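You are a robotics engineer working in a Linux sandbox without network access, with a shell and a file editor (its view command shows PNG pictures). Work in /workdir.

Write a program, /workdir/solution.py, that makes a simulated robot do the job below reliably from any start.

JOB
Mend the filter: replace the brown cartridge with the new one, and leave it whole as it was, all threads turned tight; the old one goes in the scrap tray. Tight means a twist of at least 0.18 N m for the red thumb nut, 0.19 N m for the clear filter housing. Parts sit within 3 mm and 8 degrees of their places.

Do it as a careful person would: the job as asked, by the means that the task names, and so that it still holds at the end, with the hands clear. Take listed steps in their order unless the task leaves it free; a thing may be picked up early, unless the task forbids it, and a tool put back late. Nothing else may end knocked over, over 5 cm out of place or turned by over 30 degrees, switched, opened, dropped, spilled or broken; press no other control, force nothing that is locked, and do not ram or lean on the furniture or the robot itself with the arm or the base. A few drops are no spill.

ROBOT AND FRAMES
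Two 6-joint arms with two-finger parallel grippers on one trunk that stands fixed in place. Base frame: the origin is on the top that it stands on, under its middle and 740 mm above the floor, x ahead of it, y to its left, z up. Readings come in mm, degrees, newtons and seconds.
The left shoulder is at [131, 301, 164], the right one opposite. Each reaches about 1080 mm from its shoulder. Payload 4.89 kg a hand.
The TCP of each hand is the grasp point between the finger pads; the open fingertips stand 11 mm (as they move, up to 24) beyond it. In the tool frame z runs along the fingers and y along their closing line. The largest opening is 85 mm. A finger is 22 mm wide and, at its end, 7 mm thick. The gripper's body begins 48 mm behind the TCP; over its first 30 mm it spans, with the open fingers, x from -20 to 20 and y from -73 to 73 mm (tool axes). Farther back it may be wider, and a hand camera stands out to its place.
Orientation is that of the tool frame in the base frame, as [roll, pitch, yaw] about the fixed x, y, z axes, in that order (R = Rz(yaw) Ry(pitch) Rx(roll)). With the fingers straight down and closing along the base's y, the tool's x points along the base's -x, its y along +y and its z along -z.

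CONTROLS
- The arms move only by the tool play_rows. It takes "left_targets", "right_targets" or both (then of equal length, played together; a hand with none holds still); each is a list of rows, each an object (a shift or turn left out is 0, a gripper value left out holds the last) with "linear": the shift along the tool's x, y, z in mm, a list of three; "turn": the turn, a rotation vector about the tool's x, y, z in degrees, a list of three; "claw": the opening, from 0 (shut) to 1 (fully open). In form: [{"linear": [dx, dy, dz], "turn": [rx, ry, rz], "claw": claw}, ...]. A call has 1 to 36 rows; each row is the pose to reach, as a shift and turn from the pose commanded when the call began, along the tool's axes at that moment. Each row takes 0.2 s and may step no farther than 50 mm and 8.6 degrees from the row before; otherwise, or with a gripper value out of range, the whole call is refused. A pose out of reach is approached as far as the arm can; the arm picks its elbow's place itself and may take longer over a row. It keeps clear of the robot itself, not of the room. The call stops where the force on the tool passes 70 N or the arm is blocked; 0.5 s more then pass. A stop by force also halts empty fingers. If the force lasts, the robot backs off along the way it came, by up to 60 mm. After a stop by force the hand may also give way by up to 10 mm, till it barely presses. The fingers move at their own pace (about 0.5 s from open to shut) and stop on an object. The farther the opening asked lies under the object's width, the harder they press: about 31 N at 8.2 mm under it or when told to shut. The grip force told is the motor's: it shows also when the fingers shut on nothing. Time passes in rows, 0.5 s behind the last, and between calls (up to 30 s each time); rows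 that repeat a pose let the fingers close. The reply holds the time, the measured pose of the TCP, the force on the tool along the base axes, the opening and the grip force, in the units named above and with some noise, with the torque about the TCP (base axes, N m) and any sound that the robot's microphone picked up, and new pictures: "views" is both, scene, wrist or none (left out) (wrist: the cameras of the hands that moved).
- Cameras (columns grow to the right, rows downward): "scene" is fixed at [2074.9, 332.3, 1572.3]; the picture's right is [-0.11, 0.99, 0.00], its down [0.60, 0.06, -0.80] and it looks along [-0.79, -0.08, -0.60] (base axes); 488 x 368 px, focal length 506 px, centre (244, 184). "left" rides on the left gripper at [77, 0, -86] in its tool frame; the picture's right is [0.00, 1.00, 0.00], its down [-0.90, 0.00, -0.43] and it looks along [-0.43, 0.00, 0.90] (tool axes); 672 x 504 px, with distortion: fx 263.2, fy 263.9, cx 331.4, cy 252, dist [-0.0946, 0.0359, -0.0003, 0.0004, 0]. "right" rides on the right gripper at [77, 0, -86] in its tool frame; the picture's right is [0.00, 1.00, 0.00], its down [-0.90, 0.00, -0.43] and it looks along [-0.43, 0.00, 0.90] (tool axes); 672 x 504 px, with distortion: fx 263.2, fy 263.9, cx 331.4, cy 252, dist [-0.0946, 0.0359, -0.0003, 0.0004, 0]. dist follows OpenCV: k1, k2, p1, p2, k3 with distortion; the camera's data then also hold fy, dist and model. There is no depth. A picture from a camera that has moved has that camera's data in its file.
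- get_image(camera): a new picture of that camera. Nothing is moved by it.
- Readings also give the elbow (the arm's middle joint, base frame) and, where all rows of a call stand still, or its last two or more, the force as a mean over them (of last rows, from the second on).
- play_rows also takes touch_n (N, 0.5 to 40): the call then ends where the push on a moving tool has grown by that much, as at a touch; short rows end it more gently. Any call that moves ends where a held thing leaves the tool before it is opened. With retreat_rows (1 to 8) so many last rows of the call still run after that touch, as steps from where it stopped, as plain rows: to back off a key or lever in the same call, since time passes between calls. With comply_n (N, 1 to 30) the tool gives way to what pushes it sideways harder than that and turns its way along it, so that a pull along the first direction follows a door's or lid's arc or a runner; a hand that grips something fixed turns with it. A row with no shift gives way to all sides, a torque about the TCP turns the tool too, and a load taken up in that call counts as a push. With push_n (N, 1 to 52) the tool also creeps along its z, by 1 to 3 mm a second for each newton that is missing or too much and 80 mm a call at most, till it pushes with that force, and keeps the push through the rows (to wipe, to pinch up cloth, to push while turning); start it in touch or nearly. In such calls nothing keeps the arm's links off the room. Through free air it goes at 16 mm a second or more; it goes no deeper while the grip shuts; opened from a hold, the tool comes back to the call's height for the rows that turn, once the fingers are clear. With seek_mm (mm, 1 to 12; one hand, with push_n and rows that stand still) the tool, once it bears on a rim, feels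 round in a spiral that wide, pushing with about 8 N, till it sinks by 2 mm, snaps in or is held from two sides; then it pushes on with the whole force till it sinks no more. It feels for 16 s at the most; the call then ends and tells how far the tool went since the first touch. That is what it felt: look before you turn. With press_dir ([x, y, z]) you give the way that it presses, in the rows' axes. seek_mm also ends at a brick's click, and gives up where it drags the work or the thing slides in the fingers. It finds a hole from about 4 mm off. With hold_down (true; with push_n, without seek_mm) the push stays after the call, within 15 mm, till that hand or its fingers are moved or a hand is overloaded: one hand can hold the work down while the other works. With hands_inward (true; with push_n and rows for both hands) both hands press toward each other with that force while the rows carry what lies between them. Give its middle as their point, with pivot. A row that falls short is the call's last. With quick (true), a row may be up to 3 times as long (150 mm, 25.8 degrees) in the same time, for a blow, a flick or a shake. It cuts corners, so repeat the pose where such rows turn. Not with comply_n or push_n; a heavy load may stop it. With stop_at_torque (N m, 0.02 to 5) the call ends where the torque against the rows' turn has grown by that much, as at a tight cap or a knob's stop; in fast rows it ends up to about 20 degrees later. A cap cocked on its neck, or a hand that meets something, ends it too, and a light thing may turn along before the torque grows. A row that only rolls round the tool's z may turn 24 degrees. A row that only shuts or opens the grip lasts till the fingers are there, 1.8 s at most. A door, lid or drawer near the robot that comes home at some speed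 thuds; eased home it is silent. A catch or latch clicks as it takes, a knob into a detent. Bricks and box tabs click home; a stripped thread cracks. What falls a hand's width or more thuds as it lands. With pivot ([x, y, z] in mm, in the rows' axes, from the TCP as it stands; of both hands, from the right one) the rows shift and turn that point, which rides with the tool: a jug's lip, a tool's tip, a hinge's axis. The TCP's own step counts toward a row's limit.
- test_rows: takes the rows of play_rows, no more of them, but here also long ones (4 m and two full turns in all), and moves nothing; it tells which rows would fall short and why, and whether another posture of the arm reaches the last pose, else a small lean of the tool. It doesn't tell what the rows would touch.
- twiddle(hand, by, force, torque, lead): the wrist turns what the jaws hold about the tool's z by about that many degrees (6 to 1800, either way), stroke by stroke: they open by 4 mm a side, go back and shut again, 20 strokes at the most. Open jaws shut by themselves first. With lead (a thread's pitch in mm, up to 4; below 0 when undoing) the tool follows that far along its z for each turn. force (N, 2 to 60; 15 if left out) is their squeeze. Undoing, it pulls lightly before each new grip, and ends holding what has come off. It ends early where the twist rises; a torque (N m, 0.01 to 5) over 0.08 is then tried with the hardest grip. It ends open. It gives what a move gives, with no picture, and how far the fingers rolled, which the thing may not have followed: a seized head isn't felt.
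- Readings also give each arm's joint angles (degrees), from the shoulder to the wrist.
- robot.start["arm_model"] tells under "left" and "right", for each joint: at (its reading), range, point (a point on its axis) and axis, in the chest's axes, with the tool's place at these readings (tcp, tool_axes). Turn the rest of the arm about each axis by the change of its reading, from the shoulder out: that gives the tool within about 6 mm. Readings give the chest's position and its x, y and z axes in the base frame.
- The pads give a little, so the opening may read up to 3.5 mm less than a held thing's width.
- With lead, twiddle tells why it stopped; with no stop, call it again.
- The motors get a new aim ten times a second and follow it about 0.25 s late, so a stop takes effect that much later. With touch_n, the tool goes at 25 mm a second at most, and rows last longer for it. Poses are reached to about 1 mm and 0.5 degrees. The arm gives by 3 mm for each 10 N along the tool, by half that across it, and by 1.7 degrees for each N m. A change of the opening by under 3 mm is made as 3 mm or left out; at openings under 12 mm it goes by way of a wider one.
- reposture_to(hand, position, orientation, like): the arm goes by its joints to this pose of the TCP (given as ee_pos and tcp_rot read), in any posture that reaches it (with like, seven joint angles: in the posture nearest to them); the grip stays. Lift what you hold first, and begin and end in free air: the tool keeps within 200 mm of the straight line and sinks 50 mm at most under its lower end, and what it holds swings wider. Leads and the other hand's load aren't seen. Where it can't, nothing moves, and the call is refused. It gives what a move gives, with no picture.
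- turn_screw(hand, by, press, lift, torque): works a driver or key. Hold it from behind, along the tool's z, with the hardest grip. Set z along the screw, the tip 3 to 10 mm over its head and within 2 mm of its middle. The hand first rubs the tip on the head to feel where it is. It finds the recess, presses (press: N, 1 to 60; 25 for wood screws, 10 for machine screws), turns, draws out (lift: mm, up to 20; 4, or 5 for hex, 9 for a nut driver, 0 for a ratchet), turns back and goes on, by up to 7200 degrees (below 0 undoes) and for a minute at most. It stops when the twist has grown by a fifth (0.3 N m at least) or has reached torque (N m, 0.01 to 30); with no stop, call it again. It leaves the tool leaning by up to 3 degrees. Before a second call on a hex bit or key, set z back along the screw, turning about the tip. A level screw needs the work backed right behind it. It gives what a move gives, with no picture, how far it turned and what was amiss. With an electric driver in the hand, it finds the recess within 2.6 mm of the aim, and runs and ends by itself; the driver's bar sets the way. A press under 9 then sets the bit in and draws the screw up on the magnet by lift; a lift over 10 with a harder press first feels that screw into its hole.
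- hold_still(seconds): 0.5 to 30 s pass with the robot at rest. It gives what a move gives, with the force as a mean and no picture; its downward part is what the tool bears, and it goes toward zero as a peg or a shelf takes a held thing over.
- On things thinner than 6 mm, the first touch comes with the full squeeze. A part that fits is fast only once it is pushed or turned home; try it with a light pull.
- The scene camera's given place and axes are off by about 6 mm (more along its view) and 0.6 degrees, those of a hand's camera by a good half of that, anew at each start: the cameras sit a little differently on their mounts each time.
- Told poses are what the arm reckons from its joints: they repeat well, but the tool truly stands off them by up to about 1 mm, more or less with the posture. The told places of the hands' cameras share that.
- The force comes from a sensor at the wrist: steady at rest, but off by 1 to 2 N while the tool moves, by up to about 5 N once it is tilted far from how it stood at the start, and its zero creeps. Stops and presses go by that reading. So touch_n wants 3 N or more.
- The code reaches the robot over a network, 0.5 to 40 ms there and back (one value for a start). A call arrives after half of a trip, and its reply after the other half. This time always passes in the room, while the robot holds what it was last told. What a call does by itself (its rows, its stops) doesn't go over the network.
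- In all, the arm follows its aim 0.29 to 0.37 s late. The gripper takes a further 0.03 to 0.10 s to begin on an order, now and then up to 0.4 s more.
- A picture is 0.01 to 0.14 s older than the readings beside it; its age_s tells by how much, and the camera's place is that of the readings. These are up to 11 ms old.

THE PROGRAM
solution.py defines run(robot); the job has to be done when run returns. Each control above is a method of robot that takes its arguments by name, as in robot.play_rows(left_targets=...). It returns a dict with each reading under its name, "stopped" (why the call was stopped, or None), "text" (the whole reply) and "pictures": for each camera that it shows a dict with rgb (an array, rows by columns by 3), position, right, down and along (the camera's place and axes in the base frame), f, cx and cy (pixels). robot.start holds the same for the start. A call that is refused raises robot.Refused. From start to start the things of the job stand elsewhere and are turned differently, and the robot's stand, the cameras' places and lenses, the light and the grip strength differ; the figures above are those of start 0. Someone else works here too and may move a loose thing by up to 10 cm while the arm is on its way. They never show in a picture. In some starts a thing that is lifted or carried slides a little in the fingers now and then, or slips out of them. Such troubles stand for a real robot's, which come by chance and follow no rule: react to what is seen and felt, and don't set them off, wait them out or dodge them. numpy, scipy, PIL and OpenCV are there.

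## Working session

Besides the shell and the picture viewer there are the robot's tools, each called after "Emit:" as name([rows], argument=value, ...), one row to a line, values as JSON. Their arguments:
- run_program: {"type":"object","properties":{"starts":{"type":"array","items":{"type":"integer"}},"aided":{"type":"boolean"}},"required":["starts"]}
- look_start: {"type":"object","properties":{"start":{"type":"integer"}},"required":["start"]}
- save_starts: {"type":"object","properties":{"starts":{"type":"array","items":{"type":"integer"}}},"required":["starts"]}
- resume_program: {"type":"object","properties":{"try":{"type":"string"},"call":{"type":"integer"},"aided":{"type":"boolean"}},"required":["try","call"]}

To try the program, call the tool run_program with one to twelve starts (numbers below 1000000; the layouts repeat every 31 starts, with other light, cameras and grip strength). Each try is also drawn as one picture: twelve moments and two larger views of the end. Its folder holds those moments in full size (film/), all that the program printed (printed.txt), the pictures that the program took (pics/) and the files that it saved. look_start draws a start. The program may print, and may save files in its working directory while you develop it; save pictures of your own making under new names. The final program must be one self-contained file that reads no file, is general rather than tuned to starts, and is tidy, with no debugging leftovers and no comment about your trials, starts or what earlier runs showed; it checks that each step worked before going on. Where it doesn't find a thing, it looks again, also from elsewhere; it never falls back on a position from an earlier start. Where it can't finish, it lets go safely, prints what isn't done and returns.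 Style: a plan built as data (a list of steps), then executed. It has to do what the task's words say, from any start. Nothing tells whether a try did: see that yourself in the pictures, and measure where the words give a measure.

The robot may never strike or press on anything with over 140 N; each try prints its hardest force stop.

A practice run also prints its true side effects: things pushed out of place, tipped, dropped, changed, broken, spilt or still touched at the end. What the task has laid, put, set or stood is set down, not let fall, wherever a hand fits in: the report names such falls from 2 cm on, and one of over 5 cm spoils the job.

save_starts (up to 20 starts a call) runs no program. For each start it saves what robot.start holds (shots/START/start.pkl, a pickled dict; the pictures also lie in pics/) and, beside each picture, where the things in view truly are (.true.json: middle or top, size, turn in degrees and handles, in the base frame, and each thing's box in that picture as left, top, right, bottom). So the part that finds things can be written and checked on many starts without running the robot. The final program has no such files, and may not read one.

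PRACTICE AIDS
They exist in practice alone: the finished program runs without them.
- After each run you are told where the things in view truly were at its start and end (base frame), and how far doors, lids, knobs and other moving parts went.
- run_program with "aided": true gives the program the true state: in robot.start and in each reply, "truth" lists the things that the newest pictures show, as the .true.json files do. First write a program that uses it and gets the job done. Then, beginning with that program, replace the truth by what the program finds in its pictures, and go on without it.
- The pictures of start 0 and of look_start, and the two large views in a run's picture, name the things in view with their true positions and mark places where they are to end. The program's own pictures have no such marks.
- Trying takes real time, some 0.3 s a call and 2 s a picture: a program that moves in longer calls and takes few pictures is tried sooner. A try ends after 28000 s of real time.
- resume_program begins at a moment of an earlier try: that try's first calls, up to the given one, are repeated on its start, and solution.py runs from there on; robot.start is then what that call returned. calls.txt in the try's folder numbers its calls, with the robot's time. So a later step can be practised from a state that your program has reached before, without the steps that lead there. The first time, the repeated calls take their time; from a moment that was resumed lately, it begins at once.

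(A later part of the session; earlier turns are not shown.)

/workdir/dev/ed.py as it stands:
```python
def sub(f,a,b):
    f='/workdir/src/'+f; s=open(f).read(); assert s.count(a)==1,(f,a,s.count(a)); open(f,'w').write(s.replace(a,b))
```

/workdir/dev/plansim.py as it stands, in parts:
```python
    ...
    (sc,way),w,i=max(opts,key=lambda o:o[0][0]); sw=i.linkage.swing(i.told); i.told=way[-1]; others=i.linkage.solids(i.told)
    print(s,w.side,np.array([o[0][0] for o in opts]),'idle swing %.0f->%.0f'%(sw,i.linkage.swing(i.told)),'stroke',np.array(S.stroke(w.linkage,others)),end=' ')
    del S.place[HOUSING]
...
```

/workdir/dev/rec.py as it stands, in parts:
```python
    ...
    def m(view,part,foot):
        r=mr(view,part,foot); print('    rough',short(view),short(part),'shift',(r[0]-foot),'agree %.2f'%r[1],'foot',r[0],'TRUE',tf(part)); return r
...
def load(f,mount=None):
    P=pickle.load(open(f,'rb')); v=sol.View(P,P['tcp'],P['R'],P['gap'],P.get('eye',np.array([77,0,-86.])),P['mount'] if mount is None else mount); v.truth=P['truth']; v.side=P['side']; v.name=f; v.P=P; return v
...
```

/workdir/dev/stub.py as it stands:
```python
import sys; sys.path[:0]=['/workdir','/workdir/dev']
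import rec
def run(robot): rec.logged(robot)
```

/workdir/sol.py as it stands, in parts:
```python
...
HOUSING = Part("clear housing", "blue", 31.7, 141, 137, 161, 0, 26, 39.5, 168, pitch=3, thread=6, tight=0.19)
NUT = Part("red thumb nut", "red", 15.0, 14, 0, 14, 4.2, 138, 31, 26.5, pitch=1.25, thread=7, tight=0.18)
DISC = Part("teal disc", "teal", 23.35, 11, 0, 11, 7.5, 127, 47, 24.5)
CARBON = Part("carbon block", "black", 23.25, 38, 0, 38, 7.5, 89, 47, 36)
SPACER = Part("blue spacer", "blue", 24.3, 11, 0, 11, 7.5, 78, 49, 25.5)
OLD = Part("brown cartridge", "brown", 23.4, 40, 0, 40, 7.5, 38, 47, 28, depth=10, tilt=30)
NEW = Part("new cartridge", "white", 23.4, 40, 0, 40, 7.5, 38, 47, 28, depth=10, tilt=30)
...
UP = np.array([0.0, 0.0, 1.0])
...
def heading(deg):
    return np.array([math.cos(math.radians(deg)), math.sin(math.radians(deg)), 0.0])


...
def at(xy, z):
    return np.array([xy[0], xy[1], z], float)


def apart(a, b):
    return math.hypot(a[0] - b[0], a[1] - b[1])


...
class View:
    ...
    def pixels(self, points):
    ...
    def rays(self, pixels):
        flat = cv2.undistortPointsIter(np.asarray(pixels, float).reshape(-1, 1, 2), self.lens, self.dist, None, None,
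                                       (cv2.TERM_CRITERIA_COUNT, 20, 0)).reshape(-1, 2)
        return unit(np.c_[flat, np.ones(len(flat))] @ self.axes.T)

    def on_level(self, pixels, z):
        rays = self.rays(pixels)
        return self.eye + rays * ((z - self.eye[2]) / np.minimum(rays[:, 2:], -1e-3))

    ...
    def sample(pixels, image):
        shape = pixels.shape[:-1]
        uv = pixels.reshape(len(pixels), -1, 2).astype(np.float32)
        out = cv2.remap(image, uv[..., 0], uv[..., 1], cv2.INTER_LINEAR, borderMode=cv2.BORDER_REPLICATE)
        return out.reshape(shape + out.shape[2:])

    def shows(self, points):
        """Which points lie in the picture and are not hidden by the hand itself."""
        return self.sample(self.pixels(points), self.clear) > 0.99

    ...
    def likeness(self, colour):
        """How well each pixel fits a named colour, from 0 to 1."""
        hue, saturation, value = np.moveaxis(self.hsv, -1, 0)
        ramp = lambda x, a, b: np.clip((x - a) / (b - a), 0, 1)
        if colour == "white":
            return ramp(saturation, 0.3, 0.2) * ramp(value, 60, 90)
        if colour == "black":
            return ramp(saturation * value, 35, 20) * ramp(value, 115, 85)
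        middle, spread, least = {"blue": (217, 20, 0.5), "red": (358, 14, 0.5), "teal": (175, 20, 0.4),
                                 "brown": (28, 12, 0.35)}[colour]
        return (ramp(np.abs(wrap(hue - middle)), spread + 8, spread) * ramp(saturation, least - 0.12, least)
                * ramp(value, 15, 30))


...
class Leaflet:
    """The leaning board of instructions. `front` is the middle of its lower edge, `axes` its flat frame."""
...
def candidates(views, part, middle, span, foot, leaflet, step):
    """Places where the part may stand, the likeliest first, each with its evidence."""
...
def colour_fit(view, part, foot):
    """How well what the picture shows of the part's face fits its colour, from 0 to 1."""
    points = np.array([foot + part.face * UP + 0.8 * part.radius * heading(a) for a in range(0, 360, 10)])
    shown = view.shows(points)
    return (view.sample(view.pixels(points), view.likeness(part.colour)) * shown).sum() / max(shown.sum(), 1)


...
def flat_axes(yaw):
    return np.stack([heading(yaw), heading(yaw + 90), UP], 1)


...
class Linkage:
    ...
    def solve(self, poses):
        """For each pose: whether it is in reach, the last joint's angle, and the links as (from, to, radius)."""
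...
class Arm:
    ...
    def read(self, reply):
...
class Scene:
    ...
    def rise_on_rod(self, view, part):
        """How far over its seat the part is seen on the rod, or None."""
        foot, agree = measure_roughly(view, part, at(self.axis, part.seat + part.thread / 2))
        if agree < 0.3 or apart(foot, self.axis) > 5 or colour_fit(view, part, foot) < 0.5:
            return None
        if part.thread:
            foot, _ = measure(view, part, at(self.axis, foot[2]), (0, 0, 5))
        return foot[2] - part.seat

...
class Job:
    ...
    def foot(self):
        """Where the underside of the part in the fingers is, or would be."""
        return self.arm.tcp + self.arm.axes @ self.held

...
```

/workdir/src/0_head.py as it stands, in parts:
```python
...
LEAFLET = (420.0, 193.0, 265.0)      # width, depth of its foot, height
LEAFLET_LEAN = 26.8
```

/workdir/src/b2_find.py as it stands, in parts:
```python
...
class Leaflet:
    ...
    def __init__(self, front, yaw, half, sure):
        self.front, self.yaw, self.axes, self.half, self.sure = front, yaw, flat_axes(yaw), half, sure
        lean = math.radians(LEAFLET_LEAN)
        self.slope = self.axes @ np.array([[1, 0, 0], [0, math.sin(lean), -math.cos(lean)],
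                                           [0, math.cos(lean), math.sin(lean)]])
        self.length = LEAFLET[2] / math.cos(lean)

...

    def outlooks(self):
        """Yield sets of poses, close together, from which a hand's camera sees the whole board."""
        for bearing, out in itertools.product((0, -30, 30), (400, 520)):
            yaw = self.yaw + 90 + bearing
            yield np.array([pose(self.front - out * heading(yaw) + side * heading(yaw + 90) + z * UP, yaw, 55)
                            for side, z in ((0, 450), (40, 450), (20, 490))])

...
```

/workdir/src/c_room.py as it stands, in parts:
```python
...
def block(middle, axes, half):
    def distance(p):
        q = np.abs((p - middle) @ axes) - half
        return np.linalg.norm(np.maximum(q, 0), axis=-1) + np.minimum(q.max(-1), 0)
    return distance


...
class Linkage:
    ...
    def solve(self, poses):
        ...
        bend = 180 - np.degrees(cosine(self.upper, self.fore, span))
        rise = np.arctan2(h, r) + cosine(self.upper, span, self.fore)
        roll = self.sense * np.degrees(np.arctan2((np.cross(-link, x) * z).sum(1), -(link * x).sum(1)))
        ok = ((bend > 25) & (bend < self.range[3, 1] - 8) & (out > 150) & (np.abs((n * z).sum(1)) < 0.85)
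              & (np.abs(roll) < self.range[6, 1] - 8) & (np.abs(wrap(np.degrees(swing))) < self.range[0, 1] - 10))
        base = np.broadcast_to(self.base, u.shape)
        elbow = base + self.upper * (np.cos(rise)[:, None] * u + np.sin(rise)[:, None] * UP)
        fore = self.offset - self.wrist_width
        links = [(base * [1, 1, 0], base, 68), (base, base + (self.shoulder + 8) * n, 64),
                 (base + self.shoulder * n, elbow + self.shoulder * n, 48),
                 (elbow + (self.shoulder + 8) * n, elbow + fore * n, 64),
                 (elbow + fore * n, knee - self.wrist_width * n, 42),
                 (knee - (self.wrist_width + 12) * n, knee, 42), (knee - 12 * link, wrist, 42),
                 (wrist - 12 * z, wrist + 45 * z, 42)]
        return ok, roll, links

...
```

View /tmp/o.png

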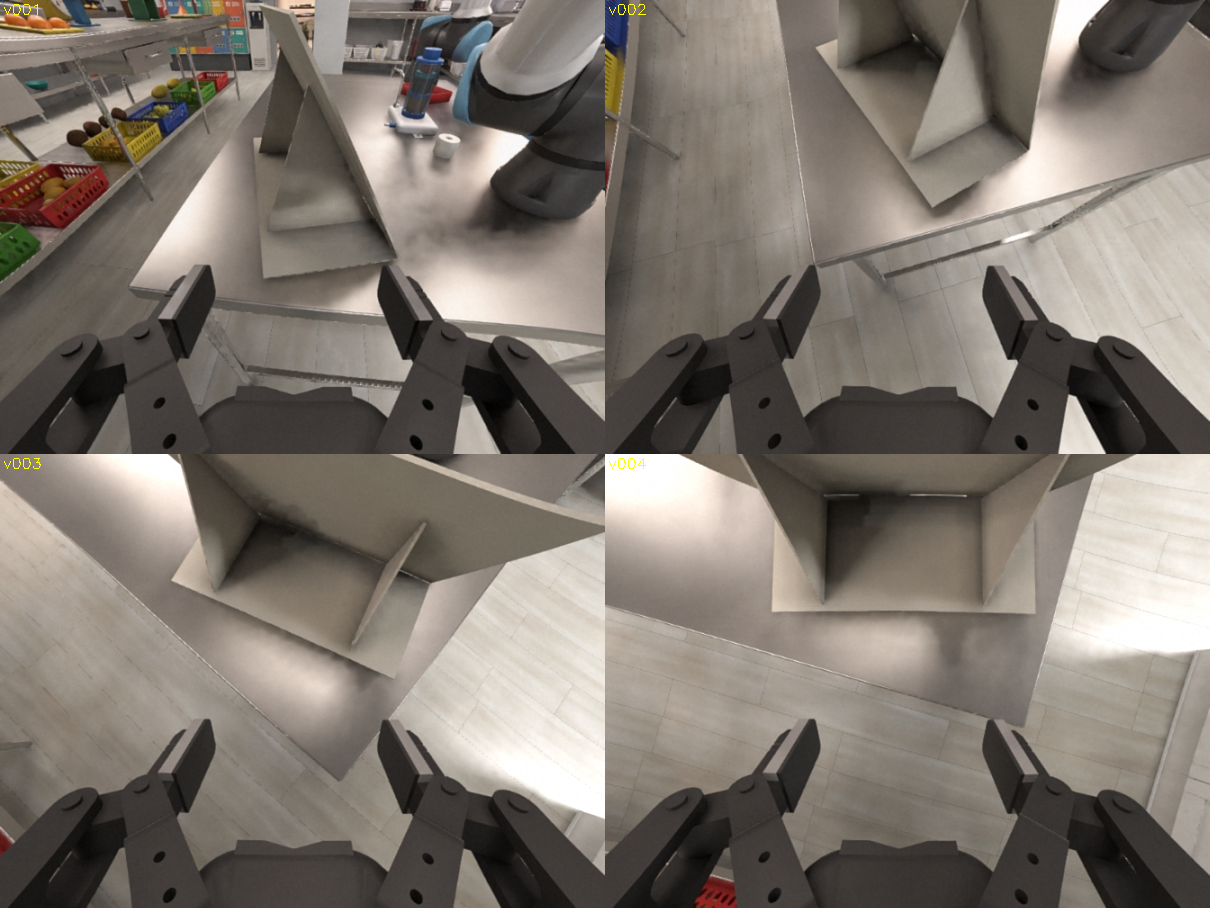

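```bash
cd /workdir; cat > /tmp/t1.py <<'E'
import sys; sys.path[:0]=['/workdir','/workdir/dev']
import rec
from sol import *
V=[rec.load('runs/027_start22/v%03d.pkl'%i) for i in (1,2,3,4)]
F=np.array([514,436,0.])-96.5*heading(16); A=flat_axes(-74); loc=lambda p:(p-F)@A
print(loc(V[3].on_level([[422,165.5],[242,164],[186.7,173],[477.8,176.7]],3)))
def tri(obs):
    M=[np.eye(3)-np.outer(r,r) for r in (v.rays([p])[0] for v,p in obs)]
    return loc(np.linalg.solve(sum(M),sum(m@v.eye for m,(v,p) in zip(M,obs))))
print('apex',tri([(V[2],(470,75.5)),(V[0],(342,94))]))
print('tip',tri([(V[2],(392,216)),(V[0],(299,254))]))
print('top corner',tri([(V[2],(671,78)),(V[0],(297,8))]))
print('front corner',loc(V[0].on_level([[441,289]],0)))
E
python3 /tmp/t1.py
```

```text
[[-128.4  178.     3. ]
 [ 127.8  175.2    3. ]
 [ 209.7  186.2    3. ]
 [-210.5  192.7    3. ]]
apex [-124.6  122.6  207.3]
tip [-128.6  178.7   12.2]
top corner [-198.2  163.6  270.4]
front corner [[-212.     4.5    0. ]]
```

```bash
cd /workdir; python3 - <<'E'
import sys; sys.path.insert(0,'/workdir/dev')
from ed import sub
s=open('src/b2_find.py').read()
a=s.index('        lean = math.radians(LEAFLET_LEAN)'); b=s.index('    def outlooks')
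s=s[:a]+'''        self.slope = self.leaning(LEAFLET_LEAN)
        self.length = LEAFLET[2] / math.cos(math.radians(LEAFLET_LEAN))

    def leaning(self, lean):
        """The frame of a plane that leans back so far: across, upward along it, and out of it."""
        sin, cos = math.sin(math.radians(lean)), math.cos(math.radians(lean))
        return self.axes @ np.array([[1, 0, 0], [0, sin, -cos], [0, cos, sin]])

    def solids(self):
        """The board, its foot, and the back of the props between the two."""
        inset, heel, lean, length = LEAFLET_PROPS
        back = self.leaning(lean)
        return [block(self.front + self.slope[:, 1] * self.length / 2, self.slope, [self.half, self.length / 2, 6]),
                block(self.front + self.axes[:, 1] * LEAFLET[1] / 2, self.axes, [self.half, LEAFLET[1] / 2, 4]),
                block(self.front + self.axes[:, 1] * heel + back[:, 1] * length / 2, back,
                      [self.half - inset, length / 2, 2])]

'''+s[b:]
open('src/b2_find.py','w').write(s)
sub('0_head.py','LEAFLET_LEAN = 26.8\n','LEAFLET_LEAN = 26.8\nLEAFLET_PROPS = (80.0, 180.0, -17.0, 216.0)  # how far in from its ends; their back edge\'s start, lean and length\n')
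sub('c_room.py','(base, base + (self.shoulder + 8) * n, 64),','(base, base + (self.shoulder + 16) * n, 64),')
E
python3 dev/build.py; export OMP_NUM_THREADS=1; (python3 dev/plansim.py $(seq 0 14) > /tmp/pa.txt 2>&1 &) ; python3 dev/plansim.py $(seq 15 30) > /tmp/pb.txt 2>&1; sleep 45; cat /tmp/pa.txt /tmp/pb.txt > /tmp/pn.txt; cd /tmp; sed -E 's/idle swing//; s/stroke//; s/\] \[.*rooms/] rooms/; s/ +/ /g; s/ [0-9]+s$//' pn.txt > pn.s; wc -l pn.s; diff p45.s pn.s | grep '^[<>]' | sort -k2,2n -k1,1 | cut -c1-110
```

```text
31 pn.s
< 0 right [-16. -12.] 31->90 [160. 340. 36.] rooms [43. 54. 44. 64. 39. 37. 47. 53. 21.]
> 0 right [-17. -12.] 31->90 [160. 340. 36.] rooms [43. 54. 44. 64. 39. 37. 47. 53. 21.]
< 9 right [-26. -10.] 8->60 [160. 340. 36.] rooms [57. 54. 40. 64. 38. 42. 47. 53. 22.]
> 9 right [-30. -10.] 8->60 [160. 340. 36.] rooms [57. 54. 40. 64. 38. 42. 47. 53. 22.]
< 18 left [-31. -66.] 0->-90 [330. 510. 31.] rooms [20. 19. 53. 31. 37. 36. 51. 37. 21.]
> 18 left [-31. -96.] 0->-90 [330. 510. 31.] rooms [20. 19. 51. 31. 37. 36. 51. 37. 21.]
< 21 right [-96. -10.] 21->60 [160. 340. 36.] rooms [43. 54. 71. 64. 48. 38. 31. 37. 23.]
> 21 right [-140. -10.] 21->60 [160. 340. 36.] rooms [43. 54. 71. 64. 48. 38. 31. 37. 23.]
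< 24 left [-13. -14.] 11->0 [ 0. 180. 36.] rooms [50. 54. 36. 64. 38. 45. 37. 46. 22.]
> 24 right [-119. -14.] -9->90 [ 80. 260. 36.] rooms [50. 54. 36. 62. 38. 45. 30. 46. 21.]
< 26 right [-84. -11.] 41->120 [160. 340. 36.] rooms [43. 54. 58. 64. 35. 43. 43. 42. 22.]
> 26 right [-100. -11.] 41->120 [160. 340. 36.] rooms [43. 54. 58. 64. 35. 43. 43. 42. 22.]
< 29 left [-10. -10.] -2->-90 [ 40. 220. 36.] rooms [53. 54. 57. 64. 44. 40. 42. 47. 22.]
> 29 left [-10. -10.] -2->-90 [ 40. 220. 36.] rooms [53. 54. 56. 64. 44. 40. 42. 47. 22.]
```

```bash
cd /workdir; cat > dev/nudged.py <<'E'
"""count textured points that shifted a little between the first and last film frame"""
import sys,glob,cv2,numpy as np
for d in sys.argv[1:]:
    fs=sorted(glob.glob(d+'/film/*.png')); a,b=cv2.imread(fs[0],0),cv2.imread(fs[-1],0)
    p=cv2.goodFeaturesToTrack(a,1500,0.01,4); q,ok,e=cv2.calcOpticalFlowPyrLK(a,b,p,None,winSize=(15,15),maxLevel=2)
    n=np.array([cv2.matchTemplate(cv2.getRectSubPix(a,(15,15),tuple(map(float,x[0]))),cv2.getRectSubPix(b,(15,15),tuple(map(float,y[0]))),cv2.TM_CCOEFF_NORMED)[0,0] for x,y in zip(p,q)])
    s=np.linalg.norm(q-p,axis=2)[:,0]; g=(n>0.95)&(ok[:,0]>0); m=g&(s>0.45)
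    print(d[5:],'%d/%d'%(m.sum(),g.sum()),*([np.median(p[m,0],0).round(),'%.1fpx'%np.median(s[m])] if m.sum()>8 else []),end=' | ')
E
python3 dev/nudged.py runs/021_* runs/025_* runs/024_*
```

```text
021_start233 34/311 [487. 188.] 7.9px | 021_start234 20/367 [510. 296.] 75.2px | 021_start238 23/549 [381. 123.] 10.7px | 021_start239 12/223 [336. 182.] 10.8px | 021_start240 12/536 [324. 170.] 1.2px | 021_start242 12/622 [460. 130.] 36.2px | 021_start243 17/560 [372.  78.] 8.7px | 021_start244 8/480 | 021_start245 26/646 [168. 143.] 5.6px | 021_start246 23/668 [280. 264.] 39.1px | 021_start247 26/294 [431. 106.] 28.6px | 025_start300 11/851 [296. 293.] 28.0px | 025_start301 23/275 [469. 161.] 31.0px | 025_start302 25/416 [289. 195.] 14.8px | 025_start303 163/305 [137. 273.] 2.4px | 025_start304 23/908 [294. 221.] 3.7px | 025_start305 8/395 | 025_start306 10/404 [266. 206.] 13.4px | 025_start307 27/495 [138. 119.] 6.9px | 025_start308 19/608 [278. 233.] 3.3px | 025_start309 25/637 [426. 225.] 22.8px | 025_start310 28/718 [348. 128.] 4.7px | 024_start252 14/478 [420. 250.] 85.0px | 024_start264 9/167 [333. 219.] 18.1px | 024_start277 22/987 [282. 226.] 1.2px | 
```

```bash
cd /workdir; cp dev/stub.py solution.py
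```

```text
(no output)
```

Emit:
run_program(starts=[303,308,301], aided=true)

```text
start 303: the program ran to its end; ended at 948 s after 467 calls; force stops 0; side effects: none; picture: runs/028_start303/film.png
truly, at the start (base frame, mm): new cartridge middle [337.0, -162.0, 20.0], turned 104.0 degrees; blue spacer ring middle [262.0, -21.0, 83.0], turned 135.0 degrees; black carbon block middle [262.0, -21.0, 108.0], turned 135.0 degrees; teal pressure disc middle [262.0, -21.0, 132.0], turned 135.0 degrees; clear filter housing middle [262.0, -21.0, 107.0], turned 135.0 degrees; brown cartridge middle [262.0, -21.0, 58.0], turned 135.0 degrees; filter scrap top [12.0, 206.0, 4.0], turned 112.0 degrees; leaflet middle [171.0, -245.0, 133.0], turned 134.0 degrees
truly, at the end (base frame, mm): new cartridge middle [262.0, -21.0, 58.0], turned 15.0 degrees; blue spacer ring middle [262.0, -21.0, 83.0], turned 5.0 degrees; black carbon block middle [262.0, -21.0, 108.0], turned 75.0 degrees; teal pressure disc middle [261.0, -21.0, 132.0], turned 135.0 degrees; clear filter housing middle [262.0, -21.0, 107.0], turned -39.0 degrees; brown cartridge middle [16.0, 208.0, 24.0], turned 145.0 degrees; filter scrap top [12.0, 206.0, 4.0], turned 112.0 degrees; leaflet middle [171.0, -245.0, 133.0], turned 134.0 degrees
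Trouble: the new cartridge does not sit in its place.
Done: take the hand away

start 308: the program ran to its end; ended at 875 s after 446 calls; force stops 0; side effects: none; picture: runs/028_start308/film.png
truly, at the start (base frame, mm): blue spacer ring middle [230.0, 0.0, 83.0], turned -90.0 degrees; black carbon block middle [230.0, 0.0, 108.0], turned -90.0 degrees; teal pressure disc middle [230.0, 0.0, 132.0], turned -90.0 degrees; clear filter housing middle [230.0, 0.0, 107.0], turned -90.0 degrees; brown cartridge middle [230.0, 0.0, 58.0], turned -90.0 degrees; filter scrap top [138.0, -197.0, 4.0], turned -88.0 degrees; leaflet middle [463.0, 327.0, 133.0], turned -82.0 degrees
truly, at the end (base frame, mm): new cartridge middle [230.0, 0.0, 58.0], turned -41.0 degrees; blue spacer ring middle [230.0, -1.0, 83.0], turned -49.0 degrees; black carbon block middle [230.0, -1.0, 108.0], turned -44.0 degrees; teal pressure disc middle [230.0, -1.0, 132.0], turned -110.0 degrees; clear filter housing middle [230.0, 0.0, 107.0], turned -84.0 degrees; brown cartridge middle [135.0, -201.0, 24.0], turned -173.0 degrees; filter scrap top [138.0, -197.0, 4.0], turned -88.0 degrees
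Done: take the hand away

start 301: the program ran to its end; ended at 928 s after 462 calls; force stops 0; side effects: none; picture: runs/028_start301/film.png
truly, at the start (base frame, mm): new cartridge middle [191.0, 275.0, 20.0], turned -173.0 degrees; blue spacer ring middle [230.0, 100.0, 83.0], turned -90.0 degrees; black carbon block middle [230.0, 100.0, 108.0], turned -90.0 degrees; teal pressure disc middle [230.0, 100.0, 132.0], turned -90.0 degrees; clear filter housing middle [230.0, 100.0, 107.0], turned -90.0 degrees; brown cartridge middle [230.0, 100.0, 58.0], turned -90.0 degrees; leaflet middle [513.0, 436.0, 133.0], turned -74.0 degrees
truly, at the end (base frame, mm): new cartridge middle [230.0, 100.0, 58.0], turned -74.0 degrees; blue spacer ring middle [230.0, 100.0, 83.0], turned 69.0 degrees; black carbon block middle [230.0, 100.0, 108.0], turned -81.0 degrees; teal pressure disc middle [231.0, 100.0, 132.0], turned -96.0 degrees; clear filter housing middle [230.0, 100.0, 107.0], turned -81.0 degrees; brown cartridge middle [111.0, -185.0, 24.0], turned -150.0 degrees; filter scrap top [108.0, -184.0, 4.0], turned -61.0 degrees
Trouble: the fingers did not close on the blue spacer.
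Done: take the hand away
```

```bash
cd /workdir; cp keep/sol_v2.py solution.py; python3 dev/nudged.py runs/028_*; echo; for s in 308 301; do grep -B4 -A7 "SLIP" runs/028_start$s/log.txt | cut -c1-150; done
```

```text
028_start301 23/277 [471. 153.] 32.9px | 028_start303 36/317 [192. 242.] 0.8px | 028_start308 19/608 [278. 233.] 3.0px | 
```

```bash
cd /workdir; grep -B12 -A26 "does not sit" runs/028_start303/log.txt | grep -v "^        \. t.*gap 6[45]" | cut -c1-170; python3 - <<'E'
import cv2,glob,numpy as np
fs=sorted(glob.glob('runs/028_start303/film/*.png')); ims=[cv2.imread(f,0).astype(np.float32) for f in fs]
h,w=ims[0].shape; box=(slice(int(.65*h),int(.95*h)),slice(0,int(.12*w)))
for f,i in zip(fs,ims): print(f[-11:-4],np.round(cv2.phaseCorrelate(ims[0][box].copy(),i[box].copy())[0],2),end='')
E
```

```text
        . t512 [ 336.7 -157.3  106.4  280.1   30. ] at [ 336.5 -157.7  106.3] f [ 1.9 -0.6 -1.5] tz -0.16 gap 47.7 sq 25 touch=15 
        . t514 [ 336.7 -157.3  206.7  280.1   30. ] at [ 336.5 -157.1  206.9] f [ 1.7 -0.9 -1.4] tz -0.13 gap 47.7 sq 26 
        . t518 [267.1 -20.7 206.7 190.   30. ] at [268.2 -20.6 207. ] f [-1.9 -0.3 -0.2] tz 0.03 gap 47.7 sq 26 
        . t519 [267.1 -20.7 206.7 190.   30. ] at [267.3 -20.  207. ] f [-1.6  0.3  0.3] tz 0.05 gap 47.7 sq 25 
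    over [262.2 -21.6  38. ] tilt 30 yaw 190 room 42 of 55
    rough v37 new shift [ 0.  -0.1 -0.2] agree 0.51 foot [262.4 -21.  170.2] TRUE (array([262., -21., 170.]), 0)
        . t521 [267.1 -20.6 194.8 190.   30. ] at [267.2 -21.1 195.3] f [-2.1 -0.1  0. ] tz 0.04 gap 47.7 sq 26 
        . t527 [267.1 -20.6  65.8 190.   30. ] at [267.7 -20.2  74.6] f [-1.8  0.1  1.8] tz 0.06 gap 47.7 sq 26 touch=6 STOP stopped in row 28 (right hand): the force on 
    lower [262.2 -21.6  38. ] 120.00 6 12.00 -> True 
    rough v38 new shift [0.6 0.4 0.3] agree 0.67 foot [262.8 -21.2  38.3] TRUE (array([262., -21.,  38.]), 0)
    rise_on_rod v38 new -> None 
Trouble: the new cartridge does not sit in its place.
        . t530 [267.7 -20.2  74.6 189.9  30. ] at [267.7 -20.2  74.5] f [-1.5 -0.   0.6] tz 0.04 gap 72.9 sq 0 
        . t536 [267.7 -20.2 206.9 189.9  30. ] at [267.3 -20.4 206.8] f [-2.1  0.3  0.2] tz 0.05 gap 72.9 sq 0 touch=15 
        . t538 [262.2 -21.6 260.  189.9  15. ] at [262.4 -21.8 260.3] f [-1.2  0.4 -0.3] tz 0.02 gap 84.8 sq 0 
    rough v39 new shift [1.5 0.3 0.6] agree 0.55 foot [263.7 -21.3  38.6] TRUE (array([262., -21.,  38.]), 0)
    rise_on_rod v39 new -> 0.62 
    over [262.2 -21.6  38. ] tilt 30 yaw 150 room 49 of 55
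        . t551 [266.5 -24.1  74.7 150.   30. ] at [266.8 -24.4  74.9] f [-2.7  0.6  0.8] tz -0.03 gap 46.4 sq 25 
        . t557 [266.5 -24.1 206.4 150.   30. ] at [266.2 -24.5 206.4] f [-2.6  0.9 -0.4] tz -0.01 gap 46.4 sq 25 touch=15 
        . t558 [266.5 -24.1 206.7 150.   30. ] at [266.3 -24.4 206.4] f [-2.6  0.6 -0.2] tz -0.04 gap 46.4 sq 26 
    over [262.2 -21.6  38. ] tilt 30 yaw 150 room 49 of 55
    rough v40 new shift [-0.7  0.3 -0.4] agree 0.53 foot [261.3 -21.6 169.4] TRUE (array([261., -21., 170.]), 0)
        . t562 [267.2 -24.4 195.  150.   30. ] at [266.6 -24.2 195. ] f [-2.9  0.8  0.5] tz -0.01 gap 46.4 sq 25 
        . t568 [267.2 -24.4  66.  150.   30. ] at [267.4 -24.   74.9] f [-2.8  0.8  1.4] tz 0.00 gap 46.4 sq 26 touch=6 STOP stopped in row 28 (right hand): the force on 
    lower [262.2 -21.6  38. ] 120.00 6 12.00 -> True 
    rough v41 new shift [0.5 0.4 0. ] agree 0.70 foot [262.7 -21.2  38. ] TRUE (array([262., -21.,  38.]), 0)
    rise_on_rod v41 new -> 0.01 
Done: put the new cartridge on
    over [142.8 198.6   0. ] tilt 0.0 yaw 200 room 42 of 42
    tray v42 True (array([ 15.6, 207.3,   0. ]), 110) TRUE ([12.0, 206.0, 4.0], 112.0)
m/00_0s [0. 0.]/01_47s [ 0.06 -0.04]/02_74s [ 0.04 -0.01]03_120s [ 0.06 -0.  ]04_174s [ 0.05 -0.01]05_216s [ 0.06 -0.  ]06_306s [ 0.05 -0.01]07_382s [ 0.04 -0.03]08_536s [0.02 0.  ]09_740s [ 0.05 -0.01]10_826s [ 0.06 -0.01]11_948s [ 0.01 -0.01]
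```

```bash
cd /workdir; cat > /tmp/t1.py <<'E'
import sys; sys.path[:0]=['/workdir','/workdir/dev']
import rec
from sol import *
ims=[]
for n in (38,41):
    v=rec.load('runs/028_start303/v%03d.pkl'%n); foot=np.array([262.8,-21.2,38.3]); part=NEW
    pts=np.array([foot + part.face * UP + 0.8 * part.radius * heading(a) for a in range(0, 360, 10)])
    sh=v.shows(pts); print(colour_fit(v,part,foot),sh.sum(),v.sample(v.pixels(pts),v.hsv)[sh][::4].round(2).tolist())
    ims+=[v.rgb[...,::-1],np.repeat((v.likeness('white')*255).astype(np.uint8)[...,None],3,2)]
cv2.imwrite('/tmp/o.png',cv2.resize(np.hstack(ims[:3]),None,fx=.65,fy=.65))
E
python3 /tmp/t1.py
```

```text
0.47724804733738757 33 [[35.36000061035156, 0.029999999329447746, 89.41000366210938], [211.14999389648438, 0.03999999910593033, 69.5999984741211], [39.540000915527344, 0.019999999552965164, 79.20999908447266], [126.75, 0.019999999552965164, 72.7699966430664], [96.87000274658203, 0.019999999552965164, 80.98999786376953], [168.47999572753906, 0.009999999776482582, 77.58999633789062], [121.2300033569336, 0.029999999329447746, 71.06999969482422], [142.14999389648438, 0.009999999776482582, 50.779998779296875], [229.60000610351562, 0.029999999329447746, 110.9800033569336]]
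0.8750942775181362 35 [[236.9199981689453, 0.05000000074505806, 108.87000274658203], [65.9000015258789, 0.03999999910593033, 81.52999877929688], [91.93000030517578, 0.019999999552965164, 118.06999969482422], [146.67999267578125, 0.009999999776482582, 130.39999389648438], [106.38999938964844, 0.019999999552965164, 120.54000091552734], [30.3799991607666, 0.019999999552965164, 106.47000122070312], [62.59000015258789, 0.009999999776482582, 100.66000366210938], [28.770000457763672, 0.05000000074505806, 81.79000091552734], [187.0800018310547, 0.019999999552965164, 48.310001373291016]]
```

View /tmp/o.png

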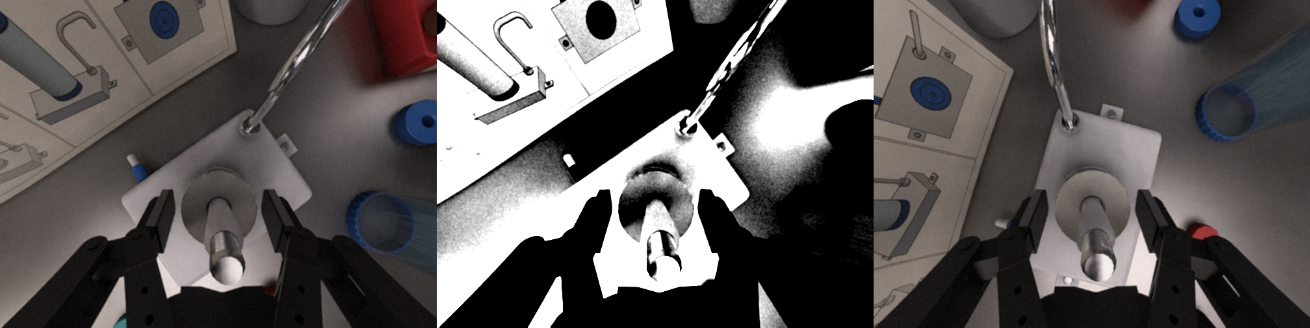

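```bash
cd /workdir; cat > dev/evcol.py <<'E'
"""colour_fit and agreement of each seating check in the logged runs"""
import sys,glob,re,collections,os; sys.path[:0]=['/workdir','/workdir/dev']
import rec
from sol import *
P={'housing':HOUSING,'nut':NUT,'disc':DISC,'block':CARBON,'spacer':SPACER,'new':NEW,'brown':OLD}; R=collections.defaultdict(list)
for f in sorted(glob.glob('runs/0*/log.txt')):
    L=open(f).read().splitlines()
    for a,b in zip(L,L[1:]):
        m=re.match(r'\s+rough v(\d+) (\w+) .*agree ([\d.]+) foot \[([^\]]*)\]',a)
        if m and 'rise_on_rod' in b:
            g=f[:-7]+'v%03d.pkl'%int(m[1])
            if not os.path.exists(g): continue
            v=rec.load(g); p=P[m[2]]; foot=np.array(m[4].split(),float)
            if abs(foot[2]-p.seat)<4:
                pts=np.array([foot+p.face*UP+0.8*p.radius*heading(a) for a in range(0,360,10)]); sh=v.shows(pts)
                R[m[2]].append((round(float(colour_fit(v,p,foot)),2),float(m[3]),f[5:-8],np.median(v.sample(v.pixels(pts),v.hsv)[sh],0).round(2).tolist() if sh.any() else None))
for k,r in R.items():
    print(k,len(r),'colour',[x[0] for x in sorted(r)[:4]],'agree',sorted(x[1] for x in r)[:4],'value range',np.round([min(x[3][2] for x in r if x[3]),max(x[3][2] for x in r if x[3])]))
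E
OMP_NUM_THREADS=1 python3 dev/evcol.py
```

```text
new 18 colour [0.48, 0.75, 0.8, 0.82] agree [0.55, 0.55, 0.59, 0.61] value range [ 76. 189.]
spacer 16 colour [0.55, 0.56, 0.84, 0.85] agree [0.78, 0.78, 0.78, 0.8] value range [ 78. 136.]
block 15 colour [0.94, 0.96, 0.96, 0.96] agree [0.57, 0.57, 0.58, 0.61] value range [22. 47.]
disc 15 colour [0.94, 1.0, 1.0, 1.0] agree [0.86, 0.86, 0.87, 0.88] value range [ 71. 115.]
nut 15 colour [0.96, 0.98, 1.0, 1.0] agree [0.95, 0.96, 0.96, 0.97] value range [ 68. 117.]
housing 14 colour [0.86, 0.92, 0.95, 0.98] agree [0.5, 0.5, 0.53, 0.56] value range [ 65. 112.]
```

```bash
cd /workdir; cat > dev/evnew.py <<'E'
"""survey-time detection of the new cartridge: true score vs best false score"""
import sys,glob,re,os; sys.path[:0]=['/workdir','/workdir/dev']
import rec, sol
from sol import *
for d in sys.argv[1:]:
    V=[rec.load(f) for f in sorted(glob.glob(d+'/v*.pkl'))[:12]]; T={t['name']:t for v in V for t in v.truth or []}
    if 'new cartridge' not in T: continue
    V=[v for i,v in enumerate(V) if i%3!=1]; axis=at(T['clear filter housing']['centre'],0)
    m=re.findall(r"leaflet \(array\(\[([^\]]*)\]\), '(-?\d+)', '(\d+)'",open(d+'/log.txt').read())
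    L=Leaflet(np.array(m[-1][0].split(','),float)-96.5*heading(float(m[-1][1])+90),float(m[-1][1]),float(m[-1][2]),True) if m else None
    c=[(f,s) for f,s in candidates(V,NEW,axis,400,0,L,1.6) if apart(f,axis)>68]
    print(d[-3:],'%.2f/%.2f'%(max([s for f,s in c if apart(f,T['new cartridge']['centre'])<15],default=0),max([s for f,s in c if apart(f,T['new cartridge']['centre'])>=15],default=0)),end='; ',flush=True)
print()
E
export OMP_NUM_THREADS=1; D="runs/022_* runs/028_* $(ls -d runs/020_* runs/019_* 2>/dev/null)"; python3 dev/evnew.py $D; python3 - <<'E'
import sys; sys.path.insert(0,'/workdir/dev')
from ed import sub
sub('b1_view.py','ramp(value, 60, 90)','ramp(value, 40, 65)')
sub('e_scene.py','colour_fit(view, part, foot) < 0.5','colour_fit(view, part, foot) < 0.3')
E
python3 dev/build.py; python3 dev/evnew.py $D
```

```text
248 2.78/0.27; 249 0.89/0.00; 251 3.16/0.13; 252 3.65/0.13; 253 1.42/0.23; 257 3.69/0.44; 259 1.53/0.17; 264 3.60/0.00; 269 3.10/0.15; 277 3.39/0.17; 301 2.06/0.00; 303 2.96/0.00; 308 3.06/0.14; 101 4.11/0.21; 102 3.68/0.31; 103 3.00/0.13; 105 0.69/0.23; 107 2.47/0.12; 108 1.33/0.12; 111 3.31/0.27; 113 1.12/0.32; t98 1.21/0.22; t99 2.46/0.25; 
248 2.78/0.27; 249 0.89/0.00; 251 3.16/0.18; 252 3.65/0.35; 253 1.42/0.26; 257 3.69/0.44; 259 1.53/0.17; 264 3.60/0.14; 269 3.10/0.18; 277 3.39/0.19; 301 2.06/0.13; 303 2.96/0.00; 308 3.06/0.24; 101 4.11/0.22; 102 3.68/0.33; 103 3.00/0.13; 105 0.69/0.24; 107 2.47/0.15; 108 1.33/0.31; 111 3.31/0.28; 113 1.12/0.38; t98 1.21/0.31; t99 2.46/0.25; 
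```

```bash
cd /workdir; python3 - <<'E'
import sys; sys.path.insert(0,'/workdir/dev')
from ed import sub
sub('b1_view.py','ramp(value, 40, 65)','ramp(value, 45, 75)')
sub('0_head.py',"LEAFLET_PROPS = (80.0, 180.0, -17.0, 216.0)  # how far in from its ends; their back edge's start, lean and length","LEAFLET_PROPS = (80.0, 180.0, -17.0, 216.0)  # inset from its ends; foot, lean and length of their back edge")
E
python3 dev/build.py; awk 'length>120' sol.py; dev/m.sh 20; cp sol.py solution.py; cp sol.py keep/sol_v3.py
```

```text
 1 END ['20'] t 649 pics 53 cpu 152 least room [11.8, 331, [45.0, -121.0, 75.0, 10.0, 30.0]] rise [-0.11, -0.07] [[0, 0, 26], [0, 0, 138], [0, 0, 127], [0, 0, 89], [0, 0, 78], [75, 265, 4], [0, 0, 38]]
```

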